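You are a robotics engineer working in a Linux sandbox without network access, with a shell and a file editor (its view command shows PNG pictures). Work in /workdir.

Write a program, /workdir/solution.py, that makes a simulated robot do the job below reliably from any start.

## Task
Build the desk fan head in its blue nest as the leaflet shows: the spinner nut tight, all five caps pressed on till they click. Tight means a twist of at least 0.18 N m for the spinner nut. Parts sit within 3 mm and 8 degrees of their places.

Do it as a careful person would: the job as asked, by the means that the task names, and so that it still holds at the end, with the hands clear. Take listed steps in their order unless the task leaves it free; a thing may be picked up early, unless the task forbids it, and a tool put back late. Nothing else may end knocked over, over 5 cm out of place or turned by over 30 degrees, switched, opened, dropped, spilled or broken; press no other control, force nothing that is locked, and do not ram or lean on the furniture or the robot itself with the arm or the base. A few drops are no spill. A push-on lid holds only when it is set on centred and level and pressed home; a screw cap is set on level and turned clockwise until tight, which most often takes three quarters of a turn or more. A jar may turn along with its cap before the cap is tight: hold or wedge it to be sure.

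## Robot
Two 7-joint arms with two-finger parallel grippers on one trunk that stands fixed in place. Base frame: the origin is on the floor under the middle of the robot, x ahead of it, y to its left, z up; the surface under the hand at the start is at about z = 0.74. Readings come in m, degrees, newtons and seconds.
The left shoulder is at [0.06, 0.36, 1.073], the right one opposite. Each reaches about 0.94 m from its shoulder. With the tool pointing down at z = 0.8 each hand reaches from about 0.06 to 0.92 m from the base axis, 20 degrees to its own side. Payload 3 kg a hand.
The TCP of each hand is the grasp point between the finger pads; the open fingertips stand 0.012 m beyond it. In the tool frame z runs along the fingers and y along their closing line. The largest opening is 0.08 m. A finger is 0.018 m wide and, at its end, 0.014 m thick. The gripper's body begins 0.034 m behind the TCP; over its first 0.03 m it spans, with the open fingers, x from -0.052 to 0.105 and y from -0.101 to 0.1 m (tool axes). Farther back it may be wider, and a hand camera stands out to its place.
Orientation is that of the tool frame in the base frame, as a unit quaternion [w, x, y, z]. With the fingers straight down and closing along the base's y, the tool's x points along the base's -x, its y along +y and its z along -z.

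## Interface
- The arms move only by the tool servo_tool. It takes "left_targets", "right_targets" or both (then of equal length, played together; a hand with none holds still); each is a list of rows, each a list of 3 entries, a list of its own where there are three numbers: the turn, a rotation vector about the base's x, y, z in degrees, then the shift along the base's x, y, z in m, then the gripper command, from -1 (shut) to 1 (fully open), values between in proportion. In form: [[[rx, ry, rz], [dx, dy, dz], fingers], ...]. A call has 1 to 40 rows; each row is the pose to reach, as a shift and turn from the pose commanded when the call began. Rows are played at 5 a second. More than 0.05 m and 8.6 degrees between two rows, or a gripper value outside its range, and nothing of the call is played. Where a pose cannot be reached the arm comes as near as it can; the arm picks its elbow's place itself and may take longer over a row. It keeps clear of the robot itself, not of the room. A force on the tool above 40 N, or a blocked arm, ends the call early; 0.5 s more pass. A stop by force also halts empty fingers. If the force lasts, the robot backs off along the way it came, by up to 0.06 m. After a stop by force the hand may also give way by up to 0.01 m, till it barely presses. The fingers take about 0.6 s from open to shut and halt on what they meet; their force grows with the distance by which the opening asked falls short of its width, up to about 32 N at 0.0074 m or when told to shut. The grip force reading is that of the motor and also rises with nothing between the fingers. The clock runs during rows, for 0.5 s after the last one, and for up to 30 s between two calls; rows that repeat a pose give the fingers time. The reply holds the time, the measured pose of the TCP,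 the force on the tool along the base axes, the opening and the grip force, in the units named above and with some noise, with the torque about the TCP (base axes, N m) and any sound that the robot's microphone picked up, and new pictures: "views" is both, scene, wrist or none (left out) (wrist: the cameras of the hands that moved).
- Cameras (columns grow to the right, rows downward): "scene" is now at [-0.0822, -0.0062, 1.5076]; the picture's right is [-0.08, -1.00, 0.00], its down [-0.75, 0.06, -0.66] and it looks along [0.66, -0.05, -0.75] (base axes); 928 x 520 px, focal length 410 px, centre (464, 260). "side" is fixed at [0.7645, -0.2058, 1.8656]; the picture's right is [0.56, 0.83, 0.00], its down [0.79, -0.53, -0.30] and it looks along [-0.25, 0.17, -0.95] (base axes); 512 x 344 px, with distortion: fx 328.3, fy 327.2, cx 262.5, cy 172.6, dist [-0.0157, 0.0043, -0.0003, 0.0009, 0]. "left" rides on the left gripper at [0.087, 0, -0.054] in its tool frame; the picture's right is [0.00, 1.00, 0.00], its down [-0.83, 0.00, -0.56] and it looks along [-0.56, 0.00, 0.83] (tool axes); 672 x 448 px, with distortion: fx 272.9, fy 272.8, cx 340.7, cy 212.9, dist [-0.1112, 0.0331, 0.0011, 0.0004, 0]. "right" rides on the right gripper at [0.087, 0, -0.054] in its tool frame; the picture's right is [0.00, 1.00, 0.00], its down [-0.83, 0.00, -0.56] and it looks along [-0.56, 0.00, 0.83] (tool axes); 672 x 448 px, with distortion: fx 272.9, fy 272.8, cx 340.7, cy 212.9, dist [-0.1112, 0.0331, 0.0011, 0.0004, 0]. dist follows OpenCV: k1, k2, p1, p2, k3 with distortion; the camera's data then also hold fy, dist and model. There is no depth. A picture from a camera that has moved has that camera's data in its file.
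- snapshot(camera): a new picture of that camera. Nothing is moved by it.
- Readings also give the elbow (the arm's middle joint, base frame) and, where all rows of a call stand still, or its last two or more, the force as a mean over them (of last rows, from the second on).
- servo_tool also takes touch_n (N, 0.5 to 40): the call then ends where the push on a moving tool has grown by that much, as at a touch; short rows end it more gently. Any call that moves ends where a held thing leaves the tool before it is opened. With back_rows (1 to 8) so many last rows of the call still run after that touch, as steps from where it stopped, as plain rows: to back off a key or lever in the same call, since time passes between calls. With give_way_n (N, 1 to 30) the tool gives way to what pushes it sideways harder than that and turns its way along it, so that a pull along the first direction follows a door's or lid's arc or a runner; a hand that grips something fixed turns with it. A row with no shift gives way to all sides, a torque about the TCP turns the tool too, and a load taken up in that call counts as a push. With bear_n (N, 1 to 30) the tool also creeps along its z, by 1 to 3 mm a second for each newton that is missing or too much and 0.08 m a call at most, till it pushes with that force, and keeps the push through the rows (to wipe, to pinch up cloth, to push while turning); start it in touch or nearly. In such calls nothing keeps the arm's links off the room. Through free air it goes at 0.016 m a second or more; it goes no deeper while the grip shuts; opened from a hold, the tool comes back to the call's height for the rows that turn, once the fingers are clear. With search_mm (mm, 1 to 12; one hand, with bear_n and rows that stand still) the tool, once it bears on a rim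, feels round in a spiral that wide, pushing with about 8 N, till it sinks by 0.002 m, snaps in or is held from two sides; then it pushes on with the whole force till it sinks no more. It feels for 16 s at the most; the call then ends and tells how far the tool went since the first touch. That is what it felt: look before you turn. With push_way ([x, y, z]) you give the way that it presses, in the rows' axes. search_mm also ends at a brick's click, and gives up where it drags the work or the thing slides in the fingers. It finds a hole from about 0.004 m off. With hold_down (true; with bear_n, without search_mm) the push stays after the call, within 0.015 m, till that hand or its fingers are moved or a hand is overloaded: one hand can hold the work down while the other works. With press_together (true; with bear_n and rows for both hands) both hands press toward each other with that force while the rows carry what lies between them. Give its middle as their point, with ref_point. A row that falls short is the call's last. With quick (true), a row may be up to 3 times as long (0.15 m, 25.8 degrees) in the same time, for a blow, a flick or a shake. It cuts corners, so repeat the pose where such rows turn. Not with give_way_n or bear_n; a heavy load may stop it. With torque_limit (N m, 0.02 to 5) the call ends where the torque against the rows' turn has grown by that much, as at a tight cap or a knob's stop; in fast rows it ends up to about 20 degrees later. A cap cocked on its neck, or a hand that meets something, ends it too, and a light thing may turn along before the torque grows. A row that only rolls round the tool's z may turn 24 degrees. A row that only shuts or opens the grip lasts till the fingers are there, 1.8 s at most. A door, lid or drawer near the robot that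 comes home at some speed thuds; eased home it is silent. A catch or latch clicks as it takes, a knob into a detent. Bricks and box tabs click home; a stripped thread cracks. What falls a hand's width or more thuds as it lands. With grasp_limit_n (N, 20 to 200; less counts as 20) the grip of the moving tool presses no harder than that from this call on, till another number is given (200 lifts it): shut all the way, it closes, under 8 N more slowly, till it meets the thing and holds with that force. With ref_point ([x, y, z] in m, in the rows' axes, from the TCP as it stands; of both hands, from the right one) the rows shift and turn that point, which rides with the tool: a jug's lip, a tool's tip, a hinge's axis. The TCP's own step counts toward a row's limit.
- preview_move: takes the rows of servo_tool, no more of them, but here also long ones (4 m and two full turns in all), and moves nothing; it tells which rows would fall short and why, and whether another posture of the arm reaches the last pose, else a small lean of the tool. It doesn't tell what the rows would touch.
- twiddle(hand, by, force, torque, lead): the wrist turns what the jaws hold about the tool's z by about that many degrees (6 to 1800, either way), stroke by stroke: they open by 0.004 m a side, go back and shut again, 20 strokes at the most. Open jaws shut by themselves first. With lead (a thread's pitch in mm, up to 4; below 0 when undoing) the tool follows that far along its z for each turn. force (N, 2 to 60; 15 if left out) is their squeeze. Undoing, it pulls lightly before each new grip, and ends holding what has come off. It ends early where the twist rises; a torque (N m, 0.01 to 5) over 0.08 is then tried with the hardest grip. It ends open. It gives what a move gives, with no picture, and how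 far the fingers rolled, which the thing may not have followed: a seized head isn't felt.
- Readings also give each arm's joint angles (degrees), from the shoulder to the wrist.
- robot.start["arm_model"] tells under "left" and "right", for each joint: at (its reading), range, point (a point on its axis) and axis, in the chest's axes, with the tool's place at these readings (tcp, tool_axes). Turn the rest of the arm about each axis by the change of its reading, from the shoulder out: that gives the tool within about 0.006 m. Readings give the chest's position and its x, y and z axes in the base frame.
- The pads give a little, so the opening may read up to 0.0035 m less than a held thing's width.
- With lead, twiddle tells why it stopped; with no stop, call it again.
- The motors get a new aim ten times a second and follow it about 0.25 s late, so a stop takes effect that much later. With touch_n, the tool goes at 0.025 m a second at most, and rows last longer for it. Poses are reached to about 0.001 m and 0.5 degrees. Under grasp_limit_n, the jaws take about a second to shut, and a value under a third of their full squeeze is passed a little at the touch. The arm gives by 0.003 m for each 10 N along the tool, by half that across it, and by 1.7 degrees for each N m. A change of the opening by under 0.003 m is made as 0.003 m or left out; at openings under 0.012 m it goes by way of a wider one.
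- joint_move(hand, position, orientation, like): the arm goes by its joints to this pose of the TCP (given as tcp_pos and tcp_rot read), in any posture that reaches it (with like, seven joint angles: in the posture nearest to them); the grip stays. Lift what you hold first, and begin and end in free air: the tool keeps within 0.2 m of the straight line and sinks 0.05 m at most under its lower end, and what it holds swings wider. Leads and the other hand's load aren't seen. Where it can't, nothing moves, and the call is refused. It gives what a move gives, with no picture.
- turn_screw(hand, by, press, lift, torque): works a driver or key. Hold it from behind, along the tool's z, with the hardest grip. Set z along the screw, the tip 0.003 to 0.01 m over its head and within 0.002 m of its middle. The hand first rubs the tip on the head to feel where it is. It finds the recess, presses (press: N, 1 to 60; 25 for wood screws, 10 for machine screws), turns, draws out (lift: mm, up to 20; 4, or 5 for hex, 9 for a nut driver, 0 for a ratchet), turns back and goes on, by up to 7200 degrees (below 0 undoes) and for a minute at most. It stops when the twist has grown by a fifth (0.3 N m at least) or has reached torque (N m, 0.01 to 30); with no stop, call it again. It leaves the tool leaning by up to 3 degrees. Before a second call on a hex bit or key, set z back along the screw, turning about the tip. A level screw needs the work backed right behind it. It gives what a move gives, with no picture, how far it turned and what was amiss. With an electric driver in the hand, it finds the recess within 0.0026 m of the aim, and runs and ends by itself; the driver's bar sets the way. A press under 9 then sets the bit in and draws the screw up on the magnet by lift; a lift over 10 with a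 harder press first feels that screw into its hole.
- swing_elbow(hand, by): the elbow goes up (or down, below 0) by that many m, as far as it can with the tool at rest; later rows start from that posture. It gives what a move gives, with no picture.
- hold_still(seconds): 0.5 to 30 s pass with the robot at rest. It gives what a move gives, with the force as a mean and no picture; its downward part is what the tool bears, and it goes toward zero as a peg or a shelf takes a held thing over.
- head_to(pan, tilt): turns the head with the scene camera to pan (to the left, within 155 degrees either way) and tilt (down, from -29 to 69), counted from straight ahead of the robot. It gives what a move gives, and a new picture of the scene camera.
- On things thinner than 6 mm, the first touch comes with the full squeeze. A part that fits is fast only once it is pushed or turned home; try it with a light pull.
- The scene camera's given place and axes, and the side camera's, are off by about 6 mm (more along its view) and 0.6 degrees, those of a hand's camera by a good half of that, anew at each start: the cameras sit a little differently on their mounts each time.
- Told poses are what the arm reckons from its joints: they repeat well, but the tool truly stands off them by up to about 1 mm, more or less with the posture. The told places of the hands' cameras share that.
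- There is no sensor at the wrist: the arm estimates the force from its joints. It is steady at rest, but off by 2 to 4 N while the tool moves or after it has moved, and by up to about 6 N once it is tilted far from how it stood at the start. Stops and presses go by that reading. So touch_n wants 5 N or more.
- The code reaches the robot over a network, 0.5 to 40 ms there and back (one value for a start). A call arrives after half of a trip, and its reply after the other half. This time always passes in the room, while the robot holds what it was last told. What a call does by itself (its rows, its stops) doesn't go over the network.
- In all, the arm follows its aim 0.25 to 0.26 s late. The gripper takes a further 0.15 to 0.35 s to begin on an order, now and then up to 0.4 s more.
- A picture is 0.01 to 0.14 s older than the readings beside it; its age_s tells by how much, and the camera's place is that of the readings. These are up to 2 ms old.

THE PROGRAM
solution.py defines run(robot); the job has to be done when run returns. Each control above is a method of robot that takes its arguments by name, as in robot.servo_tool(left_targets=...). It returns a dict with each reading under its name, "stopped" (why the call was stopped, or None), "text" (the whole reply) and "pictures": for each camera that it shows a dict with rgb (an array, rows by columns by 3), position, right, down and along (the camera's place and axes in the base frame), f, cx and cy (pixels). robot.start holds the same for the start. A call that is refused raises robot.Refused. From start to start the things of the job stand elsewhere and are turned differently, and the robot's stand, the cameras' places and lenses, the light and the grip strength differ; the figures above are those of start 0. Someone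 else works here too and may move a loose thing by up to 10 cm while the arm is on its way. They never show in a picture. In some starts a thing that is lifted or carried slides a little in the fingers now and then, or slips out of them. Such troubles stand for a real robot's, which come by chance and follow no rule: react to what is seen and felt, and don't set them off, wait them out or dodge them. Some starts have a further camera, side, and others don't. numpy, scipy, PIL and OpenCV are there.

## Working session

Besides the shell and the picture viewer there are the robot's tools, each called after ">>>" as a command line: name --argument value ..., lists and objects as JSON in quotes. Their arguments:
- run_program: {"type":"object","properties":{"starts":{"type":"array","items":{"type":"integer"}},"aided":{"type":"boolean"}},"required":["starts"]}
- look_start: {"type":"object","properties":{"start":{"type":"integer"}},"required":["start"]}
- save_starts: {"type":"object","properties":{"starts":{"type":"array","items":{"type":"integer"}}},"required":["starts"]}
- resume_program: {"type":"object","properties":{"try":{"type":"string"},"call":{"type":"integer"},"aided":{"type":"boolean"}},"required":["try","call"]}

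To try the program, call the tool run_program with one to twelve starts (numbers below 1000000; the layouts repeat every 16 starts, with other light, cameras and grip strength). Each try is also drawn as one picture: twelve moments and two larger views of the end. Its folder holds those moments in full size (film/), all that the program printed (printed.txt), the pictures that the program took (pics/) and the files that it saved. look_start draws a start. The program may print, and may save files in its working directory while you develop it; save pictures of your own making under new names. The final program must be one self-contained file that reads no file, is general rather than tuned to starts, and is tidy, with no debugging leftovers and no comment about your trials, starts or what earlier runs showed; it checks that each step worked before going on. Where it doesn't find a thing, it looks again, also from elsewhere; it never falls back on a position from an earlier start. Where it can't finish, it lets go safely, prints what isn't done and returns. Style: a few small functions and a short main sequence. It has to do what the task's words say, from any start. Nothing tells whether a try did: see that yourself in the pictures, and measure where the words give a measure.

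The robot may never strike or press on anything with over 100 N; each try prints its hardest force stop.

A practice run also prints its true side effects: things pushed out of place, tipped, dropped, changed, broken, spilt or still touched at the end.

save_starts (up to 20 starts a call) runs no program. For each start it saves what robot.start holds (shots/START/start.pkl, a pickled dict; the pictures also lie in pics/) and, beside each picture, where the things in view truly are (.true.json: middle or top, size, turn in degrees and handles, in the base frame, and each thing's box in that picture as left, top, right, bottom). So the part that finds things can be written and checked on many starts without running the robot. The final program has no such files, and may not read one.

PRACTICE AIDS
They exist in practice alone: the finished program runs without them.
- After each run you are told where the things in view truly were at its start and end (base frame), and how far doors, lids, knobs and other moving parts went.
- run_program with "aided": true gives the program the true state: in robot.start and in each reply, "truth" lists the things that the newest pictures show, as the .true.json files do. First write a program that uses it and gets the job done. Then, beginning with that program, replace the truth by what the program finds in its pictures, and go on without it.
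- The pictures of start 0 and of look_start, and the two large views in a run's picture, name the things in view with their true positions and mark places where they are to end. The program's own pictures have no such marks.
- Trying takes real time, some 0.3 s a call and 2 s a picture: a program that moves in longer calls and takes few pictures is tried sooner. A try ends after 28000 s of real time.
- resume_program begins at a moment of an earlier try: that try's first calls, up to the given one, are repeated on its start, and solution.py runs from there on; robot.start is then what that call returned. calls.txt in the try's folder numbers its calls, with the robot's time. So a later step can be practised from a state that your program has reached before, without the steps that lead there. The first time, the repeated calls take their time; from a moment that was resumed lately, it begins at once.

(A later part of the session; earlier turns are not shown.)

```bash
cd /workdir && cat src/74_grips* src/76_plan* src/78_bench*
```

```text
# ---------------------------------------------------------------- grips

# Boxes round the hand, as limits in x, y and z of the tool frame; those of a finger are counted from its pad's face.
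FINGER_BOXES = np.array([[(-9.2, 9.2), (0, 14.5), (-7, 12.4)], [(-10, 10), (7, 21), (-14, -4.5)], [(-12, 12), (10, 28), (-36, -12)]]) * MM
BODY_BOXES = np.array([[(-25, 25), (-102, 102), (-110, -34)], [(-32, 32), (-88, 88), (-155, -60)], [(-52, 0), (-17, 17), (-79, -43)],
                       [(77, 108), (-15, 15), (-82, -47)], [(30, 80), (-8, 8), (-100, -66)], [(-44, 44), (-44, 44), (-290, -109)]]) * MM

# How often a part repeats round its axis, its width in the fingers, the height of the TCP on it, the height of its seat
# over the bench and how far above that it is let go (all in mm), and the steepest lean of the tool that sets it in well.
Part = namedtuple("Part", "symmetry width grasp seat drop lean")
PARTS = {
    "back": Part(1, 7.7, 100.0, 0.0, 0, 8),
    "spacer": Part(24, 24.0, 13.7, 58.4, 12, 24),
    "hub": Part(6, 52.6, 15.5, 67.3, 0, 24),
    "blade": Part(1, 11.7, 14.5, 79.3, 0, 0),
    "disc": Part(24, 48.6, 14.6, 92.8, 0, 24),
    "nut": Part(24, 28.8, 16.8, 102.5, 8, 0),
    "ring": Part(4, 4.0, 31.0, 74.3, 8, 32),
    "guard": Part(4, 36.0, 35.5, 104.0, 0, 32),
    "stud cap": Part(24, 14.0, 14.5, 108.2, 2, 24),
    "centre cap": Part(24, 34.0, 14.5, 135.7, 1.3, 16),
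}

# tool is the tool's pose on the part as it lies, held its pose on the part once the fingers are shut (None if not known).
Grip = namedtuple("Grip", "tool held width opening cost upends", defaults=(0, False))


def fingertips(tool, opening):
    """The height of the fingers' lowest corner over the bench."""
    return tool[2, 3] - TABLE - np.abs(tool[2, :3]) @ [9.2 * MM, opening / 2 + 14.5 * MM, 12.4 * MM]


def skyline(points):
    """The highest of the points in each small cell of the bench."""
    points = points[np.argsort(-points[:, 2])]
    return points[np.unique(np.floor(points[:, :2] / (2 * MM)) @ [1, 1e4], return_index=True)[1]]


def box_gap(tool, boxes, points):
    """The gap between the points and boxes in the tool frame, on their way straight down to the tool's pose."""
    axes = tool[:3, :3].T
    normals = np.r_[axes, np.cross(axes, (0, 0, 1))]
    normals = np.r_[normals, -normals]
    normals = unit(normals[(np.linalg.norm(normals, axis=1) > 0.05) & (normals[:, 2] < 0.02)])
    middles, halves = carry(tool, boxes.mean(2)), np.ptp(boxes, axis=2) / 2
    extents = halves @ np.abs(axes) + 15 * MM
    low, high = (middles - extents).min(0), (middles + extents).max(0)
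    points = points[(points[:, 2] > low[2]) & (np.abs(points[:, :2] - (low + high)[:2] / 2) < (high - low)[:2] / 2).all(1)]
    faces = middles @ normals.T + halves @ np.abs(normals @ axes.T).T
    return ((normals @ points.T)[:, None] - faces.T[..., None]).max(0).min(initial=15 * MM), low[2] + 15 * MM - TABLE


def room(tool, width, opening, points):
    """The gap between the hand and the points or the bench; gaps to the hand's body count for less than those to the fingers."""
    finger = FINGER_BOXES + [(0, 0), (width / 2, opening / 2), (0, 0)]
    gap, height = box_gap(tool, np.r_[finger, -finger * [[-1], [1], [-1]]], points)
    return min(gap, 0.5 * min(box_gap(tool, BODY_BOXES, points))) if height > -2 * MM else -1.0


def wrist_room(chain, joints, points):
    """For each posture, the gap between the points and the links behind the hand."""
    _, places, axes = chain.forward(joints)
    forearm = unit(places[:, 3] - places[:, 5])
    balls = np.stack([places[:, 5] + side * axes[:, 5] + back * forearm for side in (0, 0.08) for back in (0, 0.1, 0.2)], 1)
    points = points[points[:, 2] > TABLE + 50 * MM][::4]
    offsets = balls[:, :, None] - points
    offsets[..., 2] = np.maximum(offsets[..., 2], 0)
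    return np.linalg.norm(offsets, axis=3).min((1, 2), initial=1) - 58 * MM


def spins(kind):
    return [turn("z", yaw) for yaw in np.arange(0, 360, 360 / PARTS[kind].symmetry)]


def handle(thing):
    """The measures by which a thing is held; a partly built fan is held by the highest of its parts that is fast."""
    kinds, whole = {member.kind for member in thing.members}, PARTS[thing.kind]
    if "nut" in kinds:
        top = PARTS["guard" if "stud cap" in kinds else "nut"]
        return whole._replace(width=top.width, grasp=top.seat + top.grasp)
    return whole._replace(grasp=115.5 if "disc" in kinds else 107.5 if "blade" in kinds else whole.grasp)


def part_grips(thing, leans, offsets=((0, 0),)):
    """Grips across a round part, or across the ring's wall between two lugs; offsets shift the hand along and up (mm)."""
    part = handle(thing)
    places = [turn("z", yaw) for yaw in range(0, 360 // part.symmetry, 15)]
    if thing.kind == "ring":
        places = [turn("z", yaw) @ shift(x=82.6 * MM) @ turn("z", side) for yaw in range(-30, 31, 12) for side in (-90, 90)]
    grips = []
    for place, lean, (x, z), gap in itertools.product(places, leans, offsets, (5, 2.5)[:1 + (len(places) == 1)]):
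        tool = downward(lean=lean)
        tool = place @ shift(x * MM, 0, (part.grasp + z - 12.4 + np.abs(tool[2, :3]) @ [9.2, 0, 12.4]) * MM) @ tool
        grips.append(Grip(tool, tool, part.width * MM, (part.width + 2 * gap) * MM, 0.7 * abs(lean / 12) ** 1.5 + 0.4 * (5 - gap + abs(x) + z)))
    return grips


def setting_grips(thing):
    steepest = PARTS[thing.kind].lean
    return part_grips(thing, range(-steepest, steepest + 1, 8)) if tilt(thing.frame) < 25 else []


def root_grips(blade):
    """Grips on the outer half of an upright blade's root, which leave room for its neighbours in the hub."""
    places = [(shift(9 * MM, 0, height * MM) @ downward(yaw), yaw / 180 + (height - 14.5) / 4) for height in (14.5, 17.5, 20.5) for yaw in (0, 180)]
    return [Grip(tool, tool, 11.7 * MM, 20 * MM, cost) for tool, cost in places if tilt(blade.frame) < 20]


def upright(blade):
    """The pose of a lying blade once it has been stood on its peg."""
    return shift(*blade.frame[:2, 3], TABLE + 10.2 * MM) @ turn("z", heading(blade.frame)) @ shift(2 * MM, 2 * MM)


def upending_grips(blade, points):
    """Grips that turn a lying blade upright as they shut on its root."""
    crowded = cKDTree(points).query(carry(upright(blade) @ shift(x=-2 * MM), CLOUDS["blade"]))[0].min() < 2 * MM
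    if crowded or blade.face_up() < np.cos(np.radians(13)) or blade.frame[2, 3] > TABLE + 14 * MM:
        return []
    return [Grip(inverse(blade.frame) @ upright(blade) @ shift(5 * MM, 0, 4 * MM) @ downward(yaw), shift(5 * MM, 0, 11 * MM) @ downward(yaw),
                 11.7 * MM, 32 * MM, yaw / 90, upends=True) for yaw in (0, 180)]


def pinching_grips(blade):
    """Grips that pinch a blade however it lies; to turn one over, the fingers should point from its root toward its tip."""
    cloud, grips, overturned = blade.cloud(), [], blade.face_up() < -0.3
    leans = (-48, -42, *range(-36, 37, 12), 42, 48)
    for x, depth, yaw, lean in itertools.product((0, 4, 14, 24, 38), (5, 9, 13, 17), range(0, 360, 15), leans):
        tool = shift(*carry(blade.frame, np.array([x, 0, 4 + x / 10]) * MM)) @ downward(heading(blade.frame) + yaw, lean) @ shift(z=-depth * MM)
        tool[2, 3] += max(1.2 * MM - fingertips(tool, 0), 0)
        local = carry(inverse(tool), cloud)
        strip = local[(np.abs(local[:, 0]) < 11 * MM) & (local[:, 2] < 14 * MM) & (local[:, 2] > -10 * MM)]
        pad = strip[(np.abs(strip[:, 0]) < 8 * MM) & (strip[:, 2] < 11.5 * MM) & (strip[:, 2] > -4 * MM)]
        if len(pad) < 30:
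            continue
        low, high = pad[pad[:, 1] < pad[:, 1].min() + MM].mean(0), pad[pad[:, 1] > pad[:, 1].max() - MM].mean(0)
        width, extent = np.ptp(pad[:, 1]), np.ptp(strip[:, 1])
        skew, at_root = np.hypot(*(high - low)[::2]) / width, x < 10 and yaw % 180 == 0
        if at_root or skew < 0.35 and extent < width + 3 * MM:
            tool = inverse(blade.frame) @ tool @ shift(y=strip[:, 1].min() + extent / 2)
            doubt = (not at_root) * (1 + 3 * skew + (extent - width) / (3 * MM)) + (depth - 5) / 5 + (width / (40 * MM)) ** 2
            cost = 15 * (0.75 - tool[0, 2]) + 4 * doubt if overturned else (lean / 24) ** 2 + doubt
            grips.append(Grip(tool, None, width, extent + 7 * MM, cost))
    return grips


def righting_grips(thing):
    """Grips on a round part that has fallen over: best across it, with the fingers pointing from its top toward its foot."""
    grips, axis = [], thing.frame[:3, 2]
    facing, middle = np.degrees(np.arctan2(axis[1], axis[0])), carry(thing.frame, MIDDLES[thing.kind])
    for yaw, lean, depth, gap in itertools.product(range(0, 360, 15), range(-48, 49, 6), (3, 7), (5, 2.5)):
        tool = shift(*middle) @ downward(facing + yaw, lean) @ shift(z=-depth * MM)
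        tool = inverse(thing.frame) @ shift(z=max(1.2 * MM - fingertips(tool, 0), 0)) @ tool
        if not 0.15 < abs(tool[2, 1]) < 0.97:
            width = PARTS[thing.kind].width * MM if abs(tool[2, 1]) < 0.5 else np.ptp(thing.points[:, 2])
            grips.append(Grip(tool, None, width, width + 2 * gap * MM, 8 * (tool[2, 2] + 1) + 0.4 * (5 - gap) + 0.2 * (depth - 3)))
    return grips


def any_grips(thing):
    """Grips that will do for moving a thing aside."""
    if thing.kind == "blade":
        return pinching_grips(thing)
    if thing.kind == "back":
        return setting_grips(thing)
    if tilt(thing.frame) >= 25:
        return righting_grips(thing)
    offsets = [(0, 0), (-5, 0), (5, 0), (0, 3)] + [(-7, 3), (7, 3), (-6, 5), (0, 5), (6, 5)] * int(thing.on_fan())
    return part_grips(thing, range(-42, 43, 6), offsets[:1] if thing.kind == "ring" else offsets)


# ---------------------------------------------------------------- planning

# Where a part is to go: the thing that takes it, its seats in that thing's frame, and how far above a seat it is let go.
Goal = namedtuple("Goal", "base seats drop")
Way = namedtuple("Way", "cost arm thing frame grip joints")
AWKWARD = 6


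def aloft(tool, height=TRAVEL):
    return shift(z=max(height - tool[2, 3], 0)) @ tool


def hover_height(kind, seat):
    """How far above its seat a part is clear of all that stands round it."""
    top = TABLE + (128 if seat[2, 3] > TABLE + 40 * MM else 58) * MM
    return max(top - seat[2, 3] - CLOUDS[kind][:, 2].min(), 20 * MM)


def rate(arm, tools, grips, points):
    """What it costs to bring the open hand straight down to each pose, and the joints that do it."""
    tools, points = np.reshape(tools, (-1, 4, 4)), skyline(points)
    joints, reached = arm.chain.solve(tools)
    gaps = np.array([room(tool, grip.width, grip.opening, points) if ok else -1 for tool, grip, ok in zip(tools, grips, reached)])
    costs, chosen = np.full(len(tools), np.inf), np.flatnonzero(gaps > 0.8 * MM)
    for some in np.array_split(chosen, len(chosen) // 200 + 1) if len(chosen) else ():
        posture, reached = arm.chain.solve([aloft(tool) for tool in tools[some]], joints[some])
        gap = np.minimum(gaps[some], 0.3 * wrist_room(arm.chain, joints[some], points))
        costs[some] = np.where(reached & (gap > 0.8 * MM), 3 * ramp(gap, 6 * MM, 0) ** 2, np.inf)
        costs[some] += arm.chain.strain(joints[some]) + 0.3 * arm.chain.strain(posture) + [5 * arm.refusals(aloft(tool)) for tool in tools[some]]
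    return costs, joints


def rate_seats(arm, goal, grips, points):
    """The costs and joints for setting a part in each of the goal's seats (columns) with each grip (rows)."""
    seats = [goal.base.frame @ seat @ shift(z=goal.drop) for seat in goal.seats]
    costs, joints = rate(arm, [seat @ grip.held for grip in grips for seat in seats],
                         [grip._replace(opening=grip.width + 5 * MM) for grip in grips for _ in seats], points)
    return costs.reshape(len(grips), -1), joints.reshape(len(grips), -1, 7)


def best_way(bench, thing, grips, goal=None, like=None):
    """The cheapest way to take a thing so that it can go into the goal, or None; like is a way to stay close to."""
    if not grips or goal and not goal.seats:
        return None
    points, ways = bench.cloud(without=thing), []
    turns = spins(thing.kind) if grips[0].held is not None else [np.eye(4)]
    frames, rows = zip(*[(thing.frame @ spin, row) for row in range(len(grips)) for spin in turns])
    tools = [frame @ grips[row].tool for frame, row in zip(frames, rows)]
    for arm in [like.arm] if like else bench.arms:
        costs, joints = rate(arm, tools, [grips[row] for row in rows], points)
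        costs += np.array([grips[row].cost for row in rows]) + bench.whims(len(rows))
        if like:
            costs += np.array([apart(tool, like.frame @ like.grip.tool) for tool in tools]) @ [100, 0.2]
        usable = sorted({row for row, cost in zip(rows, costs) if np.isfinite(cost)})
        if goal and usable:
            setting = np.full(len(grips), np.inf)
            setting[usable] = rate_seats(arm, goal, [grips[row] for row in usable], points)[0].min(1)
            costs += setting[list(rows)]
        best = costs.argmin()
        ways += [Way(costs[best], arm, thing, frames[best], grips[rows[best]], joints[best])] * int(np.isfinite(costs[best]))
    return min(ways, key=lambda way: way.cost, default=None)


def fan_goal(bench, kind):
    """The free seats for this kind of part on the fan."""
    part = PARTS[kind]
    base = bench.built({"back": "nest", "blade": "hub", "stud cap": "guard", "centre cap": "guard"}.get(kind, "back"))[0]
    places = [shift(z=(part.seat - (PARTS[base.kind].seat if base.kind in PARTS else 0)) * MM) @ turn("z", 30 * (kind == "hub"))]
    if kind in ("blade", "stud cap"):
        places = HUB_POCKETS if kind == "blade" else [shift(*stud * MM) @ places[0] for stud in STUDS]
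    free = [place for place in places if all(apart(base.frame @ place, other.frame)[0] > 8 * MM for other in bench.built(kind))]
    return Goal(base, [place @ spin for place in free for spin in spins(kind)], part.drop * MM)


def rack_goal(bench, blade):
    """The rack's pockets into which a blade can be lowered."""
    rack = bench.built("rack")[0]
    tree = cKDTree(cloud_of(thing for thing in bench.loose if thing is not blade))
    free = [pocket for pocket in RACK_POCKETS if apart(rack.frame @ pocket, blade.frame)[0] > 8 * MM
            and tree.query(carry(rack.frame @ pocket @ np.array([shift(z=z * MM) for z in (0, 10, 20, 30)]), CLOUDS["blade"]))[0].min() > 4 * MM]
    return Goal(rack, free, 5.5 * MM)


def handy_pockets(bench, goal):
    """Those of the rack goal's pockets from which an arm can take a blade to the hub."""
    blades = [Thing("blade", goal.base.frame @ pocket) for pocket in goal.seats]
    return goal._replace(seats=[pocket for pocket, blade in zip(goal.seats, blades)
                                if best_way(bench, blade, root_grips(blade), fan_goal(bench, "blade"))])


def neighbours(bench, thing):
    """The other loose things that lie round a thing, the nearest first."""
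    tree = cKDTree(thing.cloud())
    gaps = {other: tree.query(other.cloud())[0].min() for other in bench.loose if other is not thing}
    return [other for other in sorted(gaps, key=gaps.get) if gaps[other] < 0.1]


def blockers(bench, thing):
    """As many of a thing's neighbours as have to go before it can be taken."""
    trial, near = copy.copy(bench), neighbours(bench, thing)
    for count in range(1, len(near) + 1):
        trial.loose = [other for other in bench.loose if other not in near[:count]]
        if best_way(trial, thing, any_grips(thing)):
            return near[:count]
    return []


def clearing_moves(bench, things):
    """Lists of moves that put one of these things aside, or else what is in their way. A move is a thing, a function that
    gives its grips, and a goal (None for a free spot)."""
    yield [(thing, any_grips, None) for thing in things]
    in_the_way = [others[-1] for thing in things if (others := blockers(bench, thing))]
    yield [(other, any_grips, None) for other in in_the_way]
    yield [(next_to, any_grips, None) for other in in_the_way for next_to in neighbours(bench, other)[:2]]


def building_moves(bench, kind):
    """Lists of moves toward having a part of this kind on the fan, the most direct first."""
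    things, goal = [thing for thing in bench.loose if thing.kind == kind], fan_goal(bench, kind)
    things = [thing for thing in things if thing.on_fan()] or things
    if kind == "blade":
        yield [(blade, root_grips, goal) for blade in things]
        rack = handy_pockets(bench, rack_goal(bench, Thing(kind, pose())))
        yield [(blade, root_grips, rack) for blade in things]
        yield [(blade, lambda lying: upending_grips(lying, bench.cloud(without=lying)), rack) for blade in things]
    else:
        yield [(thing, setting_grips, goal) for thing in things]
    yield from clearing_moves(bench, things)


def choose(bench, lists, kind):
    """The cheapest move in the first list that has a possible one, as a way, the function that gave its grip, and a goal."""
    for moves in lists:
        moves = [(way, grips, goal) for thing, grips, goal in moves if (way := best_way(bench, thing, grips(thing), goal))]
        if moves:
            return min(moves, key=lambda move: move[0].cost)
    raise Failed(f"no {kind} can be taken")


def stranded(bench):
    """The loose parts that will be hard to get at once the fan stands complete in its nest."""
    trial, nest = copy.copy(bench), bench.built("nest")[0].frame
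    trial.fan, trial.loose, trial.setbacks = [Thing(kind, nest @ shift(z=PARTS[kind].seat * MM)) for kind in ("back", "ring", "guard")], [], 0
    near = [thing for thing in bench.loose
            if thing.kind != "back" and not thing.on_fan() and np.linalg.norm((thing.middle() - nest[:3, 3])[:2]) < 0.17]
    return [thing for thing in near if not (way := best_way(trial, thing, any_grips(thing))) or way.cost > AWKWARD]


def free_spots(bench, kind):
    """Places on the bench with room for a part, and how unhandy each is."""
    grid = np.array(list(itertools.product(*(np.arange(low + 50 * MM, high - 50 * MM, 15 * MM) for low, high in bench.area))))
    radii, points = np.linalg.norm((CLOUDS[kind] - CLOUDS[kind].mean(0))[:, :2], axis=1), bench.cloud()
    radius, foot = radii.max(), radii[CLOUDS[kind][:, 2] < 45 * MM].max()
    gap = np.minimum(cKDTree(points[:, :2]).query(grid)[0], grid[:, 0] - bench.area[0][0])
    free = (gap > foot + 8 * MM) & (cKDTree(points[points[:, 2] > TABLE + 34 * MM, :2]).query(grid)[0] > radius + 8 * MM)
    reaches = np.array([np.linalg.norm(grid - arm.chain.shoulder[:2], axis=1) for arm in bench.arms])
    fan = bench.built("nest")[0].frame[:2, 3]
    builder = np.argmin([np.linalg.norm(fan - arm.chain.shoulder[:2]) for arm in bench.arms])
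    costs = (80 * np.maximum(radius + 0.05 - gap, 0) + 4 * ramp(np.linalg.norm(grid - fan, axis=1) - radius, 0.24, 0.1)
             + 2 * ramp(grid[:, 0] - bench.area[0][0], 0.14, 0.05) + bench.whims(len(grid))
             + 30 * np.maximum((reaches.min(0) if kind == "blade" else reaches[builder] - radius / 2) - 0.74, 0))
    return grid[free], costs[free]


def laid_down(arm, attitude, opening):
    """The tool's pose in this attitude with its load's middle at the origin, as low over the bench as load and hand allow."""
    cloud = carry(attitude, arm.load.cloud())
    tool = shift(*-cloud.mean(0)[:2], TABLE - cloud[:, 2].min() + 3 * MM * (arm.load.kind == "blade")) @ attitude
    return shift(z=max(0.8 * MM - fingertips(tool, opening), 8 * MM - box_gap(tool, BODY_BOXES, np.zeros((0, 3)))[1], 0)) @ tool


def resting_attitudes(arm, opening):
    """Tool poses that lay the load down at the origin, with their costs: level if it can be, else so that it falls face up."""
    def fall(tool):
        return carry(tool, arm.load.cloud())[:, 2].min() - TABLE

    level, found = laid_down(arm, pose(rotation=arm.load.frame[:3, :3].T), opening), []
    if arm.load.kind != "blade" and fall(level) < 4 * MM:
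        return [(0, level)]
    rolls, enough = (range(-36, 37, 6), 0.85) if arm.load.kind == "blade" else (range(-3, 4, 3), 1)
    for lean, roll in itertools.product(range(-48, 61, 6), rolls):
        tool = laid_down(arm, downward(0, lean, roll), opening)
        face_up = arm.load.at(tool @ arm.load.frame).face_up()
        found.append((25 * max(enough - face_up, 0) + (lean / 60) ** 2 + (roll / 40) ** 2 + (fall(tool) / (12 * MM)) ** 2, tool))
    return sorted(found, key=lambda entry: entry[0])[:16:4]


def resting_pose(bench, arm):
    """A tool pose, with its joints, in which the part in the hand just clears a free spot of the bench."""
    grip = Grip(None, None, arm.width, arm.width + 10 * MM)
    spots, worth = free_spots(bench, arm.load.kind)
    worth += 30 * np.maximum(np.linalg.norm(spots - arm.chain.shoulder[:2], axis=1) - 0.76, 0) + np.linalg.norm(spots - arm.tool[:2, 3], axis=1)
    yaws = range(0, 1 if arm.load.kind == "back" else 360, 30)
    options = [(worth[spot] + cost, shift(*spots[spot]) @ turn("z", yaw) @ tool)
               for spot, (cost, tool), yaw in itertools.product(np.argsort(worth)[:40:4], resting_attitudes(arm, grip.opening), yaws)]
    if options:
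        extra, tools = zip(*options)
        costs, joints = rate(arm, tools, [grip] * len(tools), bench.cloud())
        best = (costs + extra).argmin()
        if np.isfinite(costs[best]):
            return tools[best], joints[best]
    raise Failed(f"there is no free spot for the {arm.load.kind}")


# ---------------------------------------------------------------- the bench

class Bench:
    """The arms and all that is known about the bench: its fixtures, the fan as far as it is built, and the loose parts."""

    def __init__(self, robot):
        self.arms = [Arm(robot, side) for side in ("left", "right")]
        self.fixtures, self.fan, self.loose, self.area = [], [], [], None
        self.progress, self.setbacks, self.random = 0, 0, np.random.default_rng(0)

    def built(self, kind):
        return [thing for thing in self.fixtures + self.fan if thing.kind == kind]

    def things(self, without=None):
        return [thing for thing in self.fixtures + self.fan + self.loose if thing is not without]

    def cloud(self, without=None):
        return cloud_of(self.things(without))

    def adjust(self, base, frame):
        """Corrects where a thing is, along with what has been built on it."""
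        change = frame @ inverse(base.frame)
        for thing in self.fan[self.fan.index(base):] if base in self.fan else [base]:
            thing.frame = change @ thing.frame

    def whims(self, count):
        """Random costs that make a new try differ from one that failed."""
        return self.random.random(count) * 0.7 * min(self.setbacks, 4)
```

```bash
cd /workdir && cat exp/dev.py; cat exp/h1.py; cat tools/s6.py tools/go.sh tools/sh.sh tools/lg.sh tools/seg.sh; ls runs | tail -30
```

```text
# ---- development only
import pickle, time, traceback, os
np.set_printoptions(suppress=True, linewidth=200)
_LOG = open('log.txt', 'w')
_STORE = []
_REC = [None]
def log(*a):
    print(*a, file=_LOG, flush=True)
def mm(v, n=1):
    v = (np.array(v) * 1e3).round(n); return (v if n else v.astype(int)).tolist()
NAMES = {'spacer': 'spacer', 'hub': 'hub', 'blade': 'blade', 'disc': 'disc', 'nut': 'nut', 'ring': 'rim ring', 'guard': 'guard', 'stud cap': 'stud cap', 'centre cap': 'cent', 'back': 'back'}
def keep(tag, *things):
    truth = _REC[0].truth if _REC[0] else None
    if truth and tag in ('load', 'see', 'seated', 'put'):
        F = things[2]; c = CLOUDS[things[0]]; mid = carry(F, (c.min(0) + c.max(0)) / 2)
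        ts = [t for t in (truth['things'] if isinstance(truth, dict) else truth) if NAMES[things[0]] in t['name']]
        if ts:
            t = min(ts, key=lambda t: np.linalg.norm(t['centre'] - mid))
            log('      true', mm(F[:3, :3].T @ (t['centre'] - mid)), 'tilt', t['tilt'], round(tilt(F)))
    _STORE.append((tag, *[pack(t) for t in things]))
def pack(t):
    if isinstance(t, View):
        d = {k: v for k, v in t.__dict__.items() if k in ('camera', 'tool', 'width', 'focal', 'centre', 'lens', 'side', 'call')}; d['gains'] = t.arm.gains.copy(); d['_view'] = 2; return d
    if isinstance(t, (list, tuple)): return [pack(x) for x in t]
    return t
def show(T):
    return f"{mm(T[:3,3])} {Rotation.from_matrix(T[:3,:3]).as_euler('ZYX',degrees=True).round(1).tolist()}".replace(', ', ',')
_look = Arm.look
def _look2(self):
    v = _look(self); v.call, v.side, v.arm = _REC[0].n, self.side, self; return v
Arm.look = _look2
class Recorder:
    def __init__(self, robot):
        self._r = robot; self.start = robot.start; self.Refused = robot.Refused; self.n = 0; self.truth = robot.start.get('truth'); _REC[0] = self; self.t = 0
    def __getattr__(self, name):
        def call(**kw):
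            self.n += 1
            if self.t > 4500: raise RuntimeError('too long')
            try:
                r = getattr(self._r, name)(**kw)
            except self.Refused as e:
                log(f'  #{self.n} {name} REFUSED {e}'); raise
            if 'truth' in r: self.truth = r['truth']
            side = kw.get('hand') or ('left' if 'left_targets' in kw else 'right')
            if side + '_tcp_pos' in r:
                self.t = r['time_s']
                o = {k: v for k, v in kw.items() if not k.endswith('targets') and k not in ('position', 'orientation', 'like', 'hand')}
                known = ('left_', 'right_', 'left joints', 'right joints', 'chest', 'head pan', 'time_s', 'pictures', 'stops so far')
                extra = ' | '.join(l for l in r['text'].split('\n') if not l.startswith(known))
                log(f"  #{self.n} {name[:3]} {side[0]} t{r['time_s']:.0f} p{np.round(np.array(r[side+'_tcp_pos'])*1000,1).tolist()} F{r[side+'_force']} w{r[side+'_gripper_width']*1000:.1f} {o or ''} {extra}")
            return r
        return call
_run, _move = run, move
def move(bench, *a, **k):
    keep('state', _REC[0].n, [(t.kind, t.frame) for t in bench.fixtures], [(t.kind, t.frame) for t in bench.fan], [(t.kind, t.frame) for t in bench.loose], bench.area, [(x.mount, x.gains) for x in bench.arms])
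    log(f'--- call {_REC[0].n} t {_REC[0].t:.0f}')
    return _move(bench, *a, **k)
def run(robot):
    t0 = time.process_time()
    if 'arm_model' in robot.start: keep('start', {**robot.start, 'pictures': {k: {a: b for a, b in p.items() if a != 'rgb'} for k, p in robot.start['pictures'].items()}})
    try:
        globals().get('experiment', _run)(Recorder(robot))
    except Exception:
        log(traceback.format_exc()); print(traceback.format_exc()[-600:])
    log('cpu', round(time.process_time() - t0), 'calls', _REC[0].n, 't', round(_REC[0].t))
    pickle.dump(_STORE, open('store.pkl', 'wb'))
def restore(robot, folder, call, start):
    """The bench as it was at a logged state of an earlier try."""
    S = pickle.load(open(f'/workdir/runs/{folder}/store.pkl', 'rb'))
    _, n, fix, fan, loose, area, cams = [e for e in S if e[0] == 'state' and e[1] <= call][-1]
    now, first = robot.start, [e[1] for e in S if e[0] == 'start']
    robot.start = first[-1] if first else pickle.load(open(f'/workdir/shots/{start}/start.pkl', 'rb')); keep('start', robot.start)
    b = Bench(robot); b.area = area
    b.fixtures, b.fan, b.loose = ([Thing(*t) for t in x] for x in (fix, fan, loose))
    for a, (m, g) in zip(b.arms, cams): a.read(now); a.mount, a.gains, a.fingers = m, g, a.width / 0.04 - 1
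    b.progress = len(b.fan)
    return b
def go_on(robot, folder, call, until=None, tries=5):
    global missing
    _missing = missing
    if until: missing = lambda b: _missing(b) if len(b.fan) < until else []
    b = restore(robot, folder, call, 0)
    for a in b.arms: a.fingers = -1 if a.width < 0.001 else a.fingers
    persist(b, build, tries); persist(b, stand_back, 5); print(missing(b))
def press_variant(b, arm, top, out, lean, off, forces=(12, 15, 18, 22, 26), way=0):
    hover = arm.aim
    R = turn(np.cross((0, 0, 1), out), lean) @ downward(heading(hover) + 180)
    tool = shift(*top + out * off * MM) @ R @ shift(z=-11.5 * MM)
    arm.line(aloft(tool, hover[2, 3]), 0.03, rest=1)
    lower(arm, shift(z=-4 * MM) @ tool, 0.015, 6)
    for f in forces:
        if not arm.snapped:
            arm.play([arm.aim] * 8, bear_n=f, push_way=(np.array([0, 0, -1.]) - out * np.tan(np.radians(way))).tolist())
    log('VARIANT', lean, off, way, arm.snapped)
    arm.line(aloft(arm.aim, hover[2, 3]), 0.05, rest=2); arm.aim = arm.tool
    return arm.snapped
def setup(robot):
    b = restore(robot, '045_start55', 1019, 0); arm = b.arms[1]
    top = np.r_[arm.tool[:2, 3] + (-0.5 * MM, 0), TABLE + 124 * MM]; out = np.r_[unit(top[:2] - b.fan[0].frame[:2, 3]), 0]
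    arm.open(0, 5)
    return b, arm, top, out
import re,glob
for f in sorted(glob.glob('runs/0[23]*/log.txt')):
    L=open(f).read().split('\n')
    for i,l in enumerate(L):
        if l.startswith('TAKE blade') and 'any_grips' in l:
            out=[]
            for x in L[i+1:i+70]:
                if x.startswith('---'): break
                if x.startswith('  shut'): out.append(x[7:])
                if x.startswith('FAILED'): out.append(x[7:40]); break
                if x.startswith('  lies'): out.append('up '+' '.join(x.split()[-2:]))
            if out and re.match(r'\d',out[0]): print(float(out[0].split()[0]), f.split('/')[1], l.split()[3], *out[1:])
#!/bin/bash
cd /workdir; echo "def experiment(robot): go_on(robot, '$1', $2)" > tmp/go.py; ./build.sh exp/dev.py tmp/go.py
#!/bin/bash
# short log
/workdir/tools/lg.sh $1 | grep -v '^      [0-9]\|near\|^survey' | sed -E 's/^  see ([a-z ]+) \[[^]]*\] \[[^]]*\]/  see \1/; s/let go at .*\] / /' | awk '/^      true/{printf " T%s %s/%s", $2, $4, $5; next} /^---/{printf "\n#%s", $3; next} /^(TAKE|PUT|  short|  shut|  sink|  click)/{printf " |%s", $0; next} {printf "\n%s", $0}' | sed -E 's/(TAKE [^[]*)\[[^]]*\] \[[^,]*,([^,]*),[^]]*\]/\1lean \2/; s/(PUT) [^[]*\[[^]]*\] \[[^,]*,([^,]*),[^]]*\]/\1 lean \2/; s/_grips//; s/  +/ /g'
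#!/bin/bash
# compact log of a run: lg.sh RUN [all]
f=$(ls -d /workdir/runs/$1*/ | head -1)log.txt
if [ -n "$2" ]; then sed -E 's/  #/#/; s/ +$//; s/, /,/g; s/the force on the tool changed by as much as was asked.*/TOUCH/' $f | grep -v '^   cand'; else grep -v '^  #' $f | grep -v '^   cand' | sed 's/, /,/g'; fi
#!/bin/bash
# seg.sh RUN FROM TO : log between calls
/workdir/tools/lg.sh $1 all | grep -v '^survey\|near' | awk -v a=$2 -v b=$3 '/^#/{n=substr($1,2)+0} n>=a&&n<=b' | sed -E 's/; the commanded.*//; s/ ser / /; s/stopped in row/stop/' | cut -c1-${4:-150}
035_start26
035_start27
035_start29
035_start30
035_start31
035_start36
035_start37
035_start44
036_start25
037_start25
038_start19
039_start19
040_start19
041_start19
042_start19
043_start26
044_start27
045_start48
045_start49
045_start50
045_start51
045_start52
045_start53
045_start54
045_start55
046_start55
047_start55
048_start55
049_start55
050_start55
```

```bash
cd /workdir && ls exp; for r in 046 047 048 049 050; do echo == $r; grep VARIANT runs/${r}_start55/log.txt; done; for f in exp/h[2-9].py; do echo "# $f"; cat $f; done; cat tmp/go.py; tail -12 solution.py; tools/lg.sh 050 all | cut -c1-170 | head -50
```

```text
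calib.py
common.py
dev.py
devlib.py
e1.py
e10.py
e11.py
e2.py
e3.py
e4.py
e5.py
e6.py
e7.py
e8.py
e9.py
f1.py
f2.py
f3.py
f4.py
f5.py
g1.py
g1a.py
g2.py
g2a.py
h1.py
== 046
VARIANT 0 0 0 True
== 047
VARIANT -8 0 0 False
VARIANT -3 0 0 True
== 048
VARIANT 4 0 0 True
== 049
VARIANT -13 4 0 False
VARIANT -13 5 0 False
VARIANT -13 6 0 False
VARIANT -13 7 0 False
VARIANT -13 8 0 False
VARIANT -13 9 0 False
VARIANT -13 10 0 True
== 050
VARIANT -13 14 0 True
# exp/h[2-9].py
def experiment(robot): go_on(robot, '035_start27', 972, None, 6)
    return arm.snapped
def setup(robot):
    b = restore(robot, '045_start55', 1019, 0); arm = b.arms[1]
    top = np.r_[arm.tool[:2, 3] + (-0.5 * MM, 0), TABLE + 124 * MM]; out = np.r_[unit(top[:2] - b.fan[0].frame[:2, 3]), 0]
    arm.open(0, 5)
    return b, arm, top, out
def experiment(robot):
    b, arm, top, out = setup(robot)
    top[:2] = 0.5416, -0.1340
    for off in (14, 13, 12, 11, 10, 9, 8, 7):
        arm.line(aloft(arm.aim, 0.895), 0.03)
        if press_variant(b, arm, top, out, -13, off, (15, 22)): break
#1 ser r t1798 p[542.8,-133.9,905.8] F[2.4,-1.4,0.2] w0.0
#2 ser r t1799 p[542.7,-133.9,905.7] F[2.4,-1.5,0.2] w0.0
#3 ser r t1800 p[533.9,-141.8,905.4] F[3.3,-0.5,-1.0] w0.0
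#4 ser r t1803 p[534.1,-142.0,877.7] F[1.5,-0.3,0.6] w0.0 {'touch_n': 6} stopped in row 12 (right hand): TOUCH
#5 ser r t1804 p[534.2,-142.0,877.5] F[0.2,-1.1,4.4] w0.0
#6 ser r t1804 p[534.2,-142.0,877.7] F[1.5,-0.3,0.9] w0.0
#7 ser r t1806 p[533.7,-142.2,876.0] F[-4.3,-3.5,14.7] w0.0 {'bear_n': 15,'push_way': [0.0,0.0,-1.0]} heard: snap
VARIANT -13 14 0 True
#8 ser r t1808 p[533.8,-142.2,899.7] F[1.4,-0.7,-1.6] w0.0
cpu 0 calls 8 t 1808cat: 'exp/h[2-9].py': No such file or directory
```

```bash
cd /workdir && cat tools/s7.py; python3 tools/s7.py 045 | head -70
```

```text
import re,glob,sys,numpy as np
for f in sorted(sum((glob.glob(f'runs/{p}_*/log.txt') for p in sys.argv[1:]),[])):
    L=open(f).read().split('\n'); out=[]; cur=None
    for l in L:
        if l.startswith('TAKE'):
            cur=None
            m=re.match(r'TAKE (stud cap|centre cap) (\w)\w+ [\d.]+ setting_grips guard \[.*?\] (\[.*?\])',l)
            if m: cur=[m[1][0]+m[2]+str(round(abs(eval(m[3])[1])))]; out.append(cur); stage='sink'
        if cur is None: continue
        if l.startswith('  sink'): cur.append('s'+l.split()[1]); stage='search'
        if l.startswith('  seated'): stage='press'
        m=re.match(r'  #\d+ ser . t\d+ p(\[.*?\]) F(\[.*?\]) w[\d.]+ (\{.*?\})?',l)
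        if m and ('snap' in l or 'click' in l):
            o=eval(m[3] or '{}'); F=np.array(eval(m[2]))
            cur.append(f"{stage}{o.get('bear_n','')}" +(f"({np.hypot(*F[:2]):.0f},{F[2]:.0f})"))
        if l.startswith('  click False'): cur.append('NO')
    print(f[5:16],' | '.join(' '.join(c) for c in out))
045_start48 sr0 s-0.9 press15(5,14) | sl0 s-1.1 press22(9,23) | sl8 s-0.9 press(0,4) | sr24 s-0.4 press22(7,21) | cr0 s1.6 press15(4,14)
045_start49 sr0 s-0.5 press22(6,21) | sr0 s2.3 press22(9,22) | sr8 s3.4 NO | sr8 s3.0 NO | sr8 s-0.4 press28(7,29) | sr8 s-1.0 NO | sr8 s-0.2 NO | sr8 s-0.4 NO | sr8 s3.7 NO | sr8 s-1.0 NO | sr8 s3.8 search8(5,1) | cr0 s1.2 press22(9,22)
045_start50 sr8 s-0.6 press15(4,15) | sr0 s-0.6 press22(9,22) | sr8 s-0.6 press22(5,21) | sr8 s-0.9 press15(4,14) | cr0 | cr0 s1.7 press22(3,22)
045_start51 sr0 s-0.7 press15(6,14) | sr0 s-0.8 press22(9,22) | sr0 s-0.7 press15(2,15) | sr8 s-0.5 press15(3,14) | cr0 s1.8 press15(5,14)
045_start52 sr8 s-0.6 NO | sr8 s-0.6 NO | sl8 s3.9 press(1,1) | sr0 s-0.7 press22(12,22) | sr8 s1.9 press22(6,21) | sr8 s-0.5 press15(2,13) | cr0 s1.7 press15(7,15)
045_start53 sr0 s-1.0 press22(10,22) | sr8 s4.2 NO | sr8 s3.6 search8(2,2) | sr8 s4.9 press28(7,28) | sr16 s-0.7 press30(8,30) | cr0 s1.5 press15(4,15)
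045_start54 sr8 s3.5 press(2,8) | sr8 s-0.6 NO | sr8 s-1.0 NO | sl0 s-0.2 press22(7,23) | sr0 s-0.4 press22(4,22) | sr0 s-1.3 press15(3,14) | cr0 sink(1,-6) s1.8
045_start55 sl8 s-1.1 press22(6,22) | sr0 s-0.6 press22(7,22) | sr8 s-0.5 press15(2,14) | sr8 s-0.6 NO | sr8 s-0.6 NO | sr8 s-0.3 NO | sr8 s4.1 NO | sr8 s3.6 search8(4,0) | cr0 s1.4 press22(6,22)
```

```bash
cd /workdir && grep -h -o 'stopped in row.*' runs/045_*/log.txt | sed -E 's/[0-9.-]+/N/g' | sort | uniq -c | sort -rn | cut -c1-260; grep -n 'above\|exceed' runs/045_*/log.txt | cut -c1-250 | head -30
```

```text
    120 stopped in row N (right hand): the force on the tool changed by as much as was asked; the commanded pose now lies on the row's line, as far along as the tool got
     25 stopped in row N (left hand): the force on the tool changed by as much as was asked; the commanded pose now lies on the row's line, as far along as the tool got
     12 stopped in row N (right hand): it sank and bears again, or is held from two sides; the commanded pose is now the measured one
      7 stopped in row N (right hand): the held thing left the tool; the commanded pose is now the measured one
      5 stopped in row N (right hand): the force on the tool passed its limit at N N (the readings are from after the stop); the commanded pose is now the measured one
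      2 stopped in row N (left hand): the force on the tool passed its limit at N N (the readings are from after the stop); the commanded pose is now the measured one
      1 stopped in row N (left hand): the held thing left the tool; the commanded pose is now the measured one
      1 stopped in row N (left hand): it sank and bears again, or is held from two sides; the commanded pose is now the measured one
```

```bash
cd /workdir && cat tools/offline_tail.py; cat tools/sub.py; ls runs | tr '\n' ' '
```

```text
import pickle, glob, time
np.set_printoptions(suppress=True, linewidth=200)
def log(*a): print(*a)
def keep(*a): pass
def mm(v, n=1):
    v = (np.array(v) * 1e3).round(n); return (v if n else v.astype(int)).tolist()
def show(T):
    return f"{mm(T[:3,3])} {Rotation.from_matrix(T[:3,:3]).as_euler('ZYX',degrees=True).round(1).tolist()}".replace(', ', ',')
class LazyView(View):
    def __getattr__(self, name):
        if name != 'rgb': raise AttributeError(name)
        self.rgb = cv2.imread(shot_files(self.folder)[self.call])[..., ::-1].astype(np.float32) * np.float32(self.gains); return self.rgb
_FOLDER = [None]
import functools, re
@functools.cache
def shot_files(folder):
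    calls = [int(m) for m in re.findall(r'^  #(\d+) (?:\w+ [lr] |\w+ REF)', open(folder + '/log.txt').read(), re.M)]
    total = re.findall(r'calls (\d+) t', open(folder + '/log.txt').read())
    shots = sorted(set(range(1, (int(total[-1]) if total else max(calls)) + 1)) - set(calls))
    files = sorted((f for f in glob.glob(folder + '/pics/*.png') if '/000_' not in f), key=lambda f: int(f.split('/')[-1].split('_')[0]))
    return dict(zip(shots[::-1], files[::-1]))
def finger_screen(v): return finger_shape(v.width), v.tool
def unpack(t):
    if isinstance(t, dict) and t.get('_view') == 2:
        v = LazyView.__new__(LazyView); v.__dict__.update(t); v.folder = _FOLDER[0]; v.screens = [finger_screen(v)]; return v
    if isinstance(t, dict) and '_view' in t:
        v = View.__new__(View); v.__dict__.update(t); v.rgb = t['rgb'].astype(np.float32); v.centre = np.where(np.abs(v.centre - [340.7, 212.9]) < 0.01, v.centre - 0.5, v.centre); v.screens = [finger_screen(v)]; return v
    if isinstance(t, (list, tuple)): return [unpack(x) for x in t]
    return t
def store(run, tags=None):
    f = glob.glob(f'/workdir/runs/{run}store.pkl' if run.endswith('/') else f'/workdir/runs/{run}*/store.pkl')[0]
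    _FOLDER[0] = f[:-10]
    return [unpack(s) for s in pickle.load(open(f, 'rb')) if tags is None or s[0] in tags]
def save(name, im): cv2.imwrite('/workdir/tmp/' + name, np.ascontiguousarray(np.clip(im, 0, 255).astype(np.uint8)[..., ::-1]))
def mont(ims, name, cols=2):
    ims = list(ims)
    while len(ims) % cols: ims.append(np.zeros_like(ims[0]))
    save(name, np.vstack([np.hstack(ims[k:k + cols]) for k in range(0, len(ims), cols)]))
def zoom(view, centre, half, k, marks=(), grid=0, gamma=1):
    hx, hy = (half, half) if np.isscalar(half) else half
    x0, y0 = int(centre[0] - hx), int(centre[1] - hy)
    M = np.array([[k, 0, -k * x0 + (k - 1) / 2], [0, k, -k * y0 + (k - 1) / 2]], float)
    im = np.clip(cv2.warpAffine(view.rgb, M, (int(2 * hx * k), int(2 * hy * k)), flags=cv2.INTER_CUBIC), 0, 255)
    im = (255 * (im / 255) ** gamma).astype(np.uint8)
    for uv, col in marks:
        for p in np.reshape(uv, (-1, 2)) @ M[:, :2].T + M[:, 2]:
            if np.all(np.abs(p) < 1e4): cv2.circle(im, (int(p[0] * 16), int(p[1] * 16)), 12, col, -1, cv2.LINE_AA, 4)
    if grid:
        for x in range(-(-x0 // grid) * grid, int(x0 + 2 * hx), grid):
            X = int((x - x0 + .5) * k); cv2.line(im, (X, 0), (X, 8), (255, 0, 255)); cv2.putText(im, str(x), (X - 10, 20), 0, .35, (255, 0, 255))
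        for y in range(-(-y0 // grid) * grid, int(y0 + 2 * hy), grid):
            Y = int((y - y0 + .5) * k); cv2.line(im, (0, Y), (8, Y), (255, 0, 255)); cv2.putText(im, str(y), (10, Y + 4), 0, .35, (255, 0, 255))
    return im
class FakeRobot:
    def __init__(self, s): self.start = pickle.load(open(f'/workdir/shots/{s}/start.pkl', 'rb'))
def overlay(view, items, half=70, k=4, centre=None, screens=(), gamma=1, grid=0):
    marks = []
    for shape, T in items:
        ch, px, ac, ol, w = edge_marks(view, shape, T, screens)
        marks += [(px[ol], (0, 255, 0)), (px[~ol], (0, 200, 255))]
    if centre is None: centre = np.concatenate([m[0] for m in marks]).mean(0)
    return zoom(view, centre, half, k, marks, grid, gamma)
class StoredRobot:
    def __init__(self, run):
        self.start = [e[1] for e in pickle.load(open(glob.glob(f'/workdir/runs/{run}*/store.pkl')[0], 'rb')) if e[0] == 'start'][-1]
def bench_at(run, call=10 ** 6):
    S = pickle.load(open(glob.glob(f'/workdir/runs/{run}*/store.pkl')[0], 'rb'))
    _, n, fix, fan, loose, area, cams = [e for e in S if e[0] == 'state' and e[1] <= call][-1]
    b = Bench(StoredRobot(run)); b.area = area
    b.fixtures, b.fan, b.loose = ([Thing(*t) for t in x] for x in (fix, fan, loose))
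    for a, (m, g) in zip(b.arms, cams): a.mount, a.gains = m, g
    return b
def sub(f,a,b,n=1):
    f='/workdir/src/'+f if not f.startswith('/') else f
    import glob; f=glob.glob(f+'*')[0]
    s=open(f).read(); assert a in s,(f,a); open(f,'w').write(s.replace(a,b) if n==0 else s.replace(a,b,n))
002_start1 003_start0 004_start0 005_start0 006_start0 007_start0 007_start16 007_start32 008_start0 009_start0 010_start0 011_start0 012_start0 013_start0 014_start0 015_start0 016_start0 017_start0 017_start1 017_start2 017_start3 017_start4 017_start5 017_start6 017_start7 018_start10 018_start11 018_start12 018_start13 018_start14 018_start15 018_start8 018_start9 019_start0 020_start9 021_start9 022_start9 023_start9 024_start0 025_start0 026_start0 027_start0 028_start0 029_start0 029_start3 030_start3 031_start17 031_start18 031_start20 031_start21 031_start22 031_start23 031_start24 031_start28 032_start24 033_start24 034_start22 035_start19 035_start25 035_start26 035_start27 035_start29 035_start30 035_start31 035_start36 035_start37 035_start44 036_start25 037_start25 038_start19 039_start19 040_start19 041_start19 042_start19 043_start26 044_start27 045_start48 045_start49 045_start50 045_start51 045_start52 045_start53 045_start54 045_start55 046_start55 047_start55 048_start55 049_start55 050_start55 
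```

```bash
cd /workdir && grep -n 'passed its limit' runs/0[34]*/log.txt | sed -E 's/\(the readings.*//; s/stopped in row//; s/the force on the tool passed its//' | cut -c1-220
```

```text
runs/031_start17/log.txt:808:  #666 ser r t1122 p[733.1, -468.9, 754.4] F[0.3, -2.0, -0.5] w22.0   1 (right hand):  limit at 40 N 
runs/032_start24/log.txt:29:  #26 ser l t90 p[489.3, 459.0, 765.4] F[-0.2, -1.9, 0.4] w11.3   2 (left hand):  limit at 40 N 
runs/032_start24/log.txt:187:  #164 ser l t242 p[495.4, 461.9, 770.2] F[0.5, -0.7, -0.3] w11.0   1 (left hand):  limit at 42 N 
runs/032_start24/log.txt:198:  #176 ser l t256 p[494.8, 459.2, 761.7] F[0.4, -1.4, 1.9] w15.9   1 (left hand):  limit at 40 N 
runs/032_start24/log.txt:241:  #214 ser l t298 p[502.9, 459.3, 766.9] F[0.7, -0.1, 0.7] w11.3   1 (left hand):  limit at 60 N 
runs/032_start24/log.txt:257:  #228 ser l t311 p[498.9, 459.0, 767.0] F[-0.7, -0.7, 0.8] w11.0   1 (left hand):  limit at 40 N 
runs/032_start24/log.txt:337:  #298 ser l t384 p[501.0, 458.0, 767.5] F[-0.6, -2.5, 3.7] w11.0   1 (left hand):  limit at 58 N 
runs/032_start24/log.txt:460:  #406 ser l t497 p[492.8, 460.4, 764.9] F[-0.7, -1.9, 0.8] w11.3   1 (left hand):  limit at 40 N 
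runs/033_start24/log.txt:633:  #559 ser l t703 p[491.5, 453.5, 753.7] F[0.2, -1.9, -0.1] w12.0 {'grasp_limit_n': 20}  1 (left hand):  limit at 40 N 
runs/035_start26/log.txt:922:  #756 ser l t1338 p[640.2, 69.2, 764.2] F[-0.4, 1.3, 3.1] w36.3   2 (left hand):  limit at 60 N 
runs/035_start36/log.txt:911:  #752 ser l t1265 p[450.8, 64.4, 775.7] F[-1.2, 0.6, 0.9] w12.0 {'bear_n': 8, 'search_mm': 3.5, 'push_way': [0, 0, -1]} the left tool went since the first touch: [-0.0005, 0.0004, -0.0049] |
runs/045_start51/log.txt:575:  #492 ser l t820 p[468.9, -236.8, 759.3] F[-0.4, 0.2, 6.4] w11.0 {'grasp_limit_n': 20}  1 (left hand):  limit at 40 N 
runs/045_start51/log.txt:728:  #615 ser l t1048 p[599.7, 228.5, 754.9] F[-1.6, 0.4, -1.1] w20.0 {'grasp_limit_n': 20}  1 (left hand):  limit at 40 N 
runs/045_start52/log.txt:1229:  #1044 ser r t1916 p[539.4, -139.5, 874.7] F[-1.6, -1.4, 1.1] w9.0 {'touch_n': 6}  4 (right hand):  limit at 43 N 
runs/045_start53/log.txt:854:  #723 ser r t1224 p[697.9, -287.3, 765.0] F[-1.6, -0.8, 10.0] w25.8   2 (right hand):  limit at 40 N 
runs/045_start53/log.txt:855:  #724 ser r t1225 p[698.4, -287.7, 771.6] F[0.5, 1.6, -0.1] w0.0   2 (right hand):  limit at 69 N 
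runs/045_start55/log.txt:481:  #411 ser r t684 p[410.6, 15.0, 763.2] F[1.3, -1.3, 0.8] w13.1 {'grasp_limit_n': 20}  1 (right hand):  limit at 40 N 
runs/045_start55/log.txt:1202:  #1031 ser r t1815 p[540.7, -137.5, 875.0] F[1.7, 0.3, 3.5] w0.0 {'touch_n': 6}  4 (right hand):  limit at 41 N 
```

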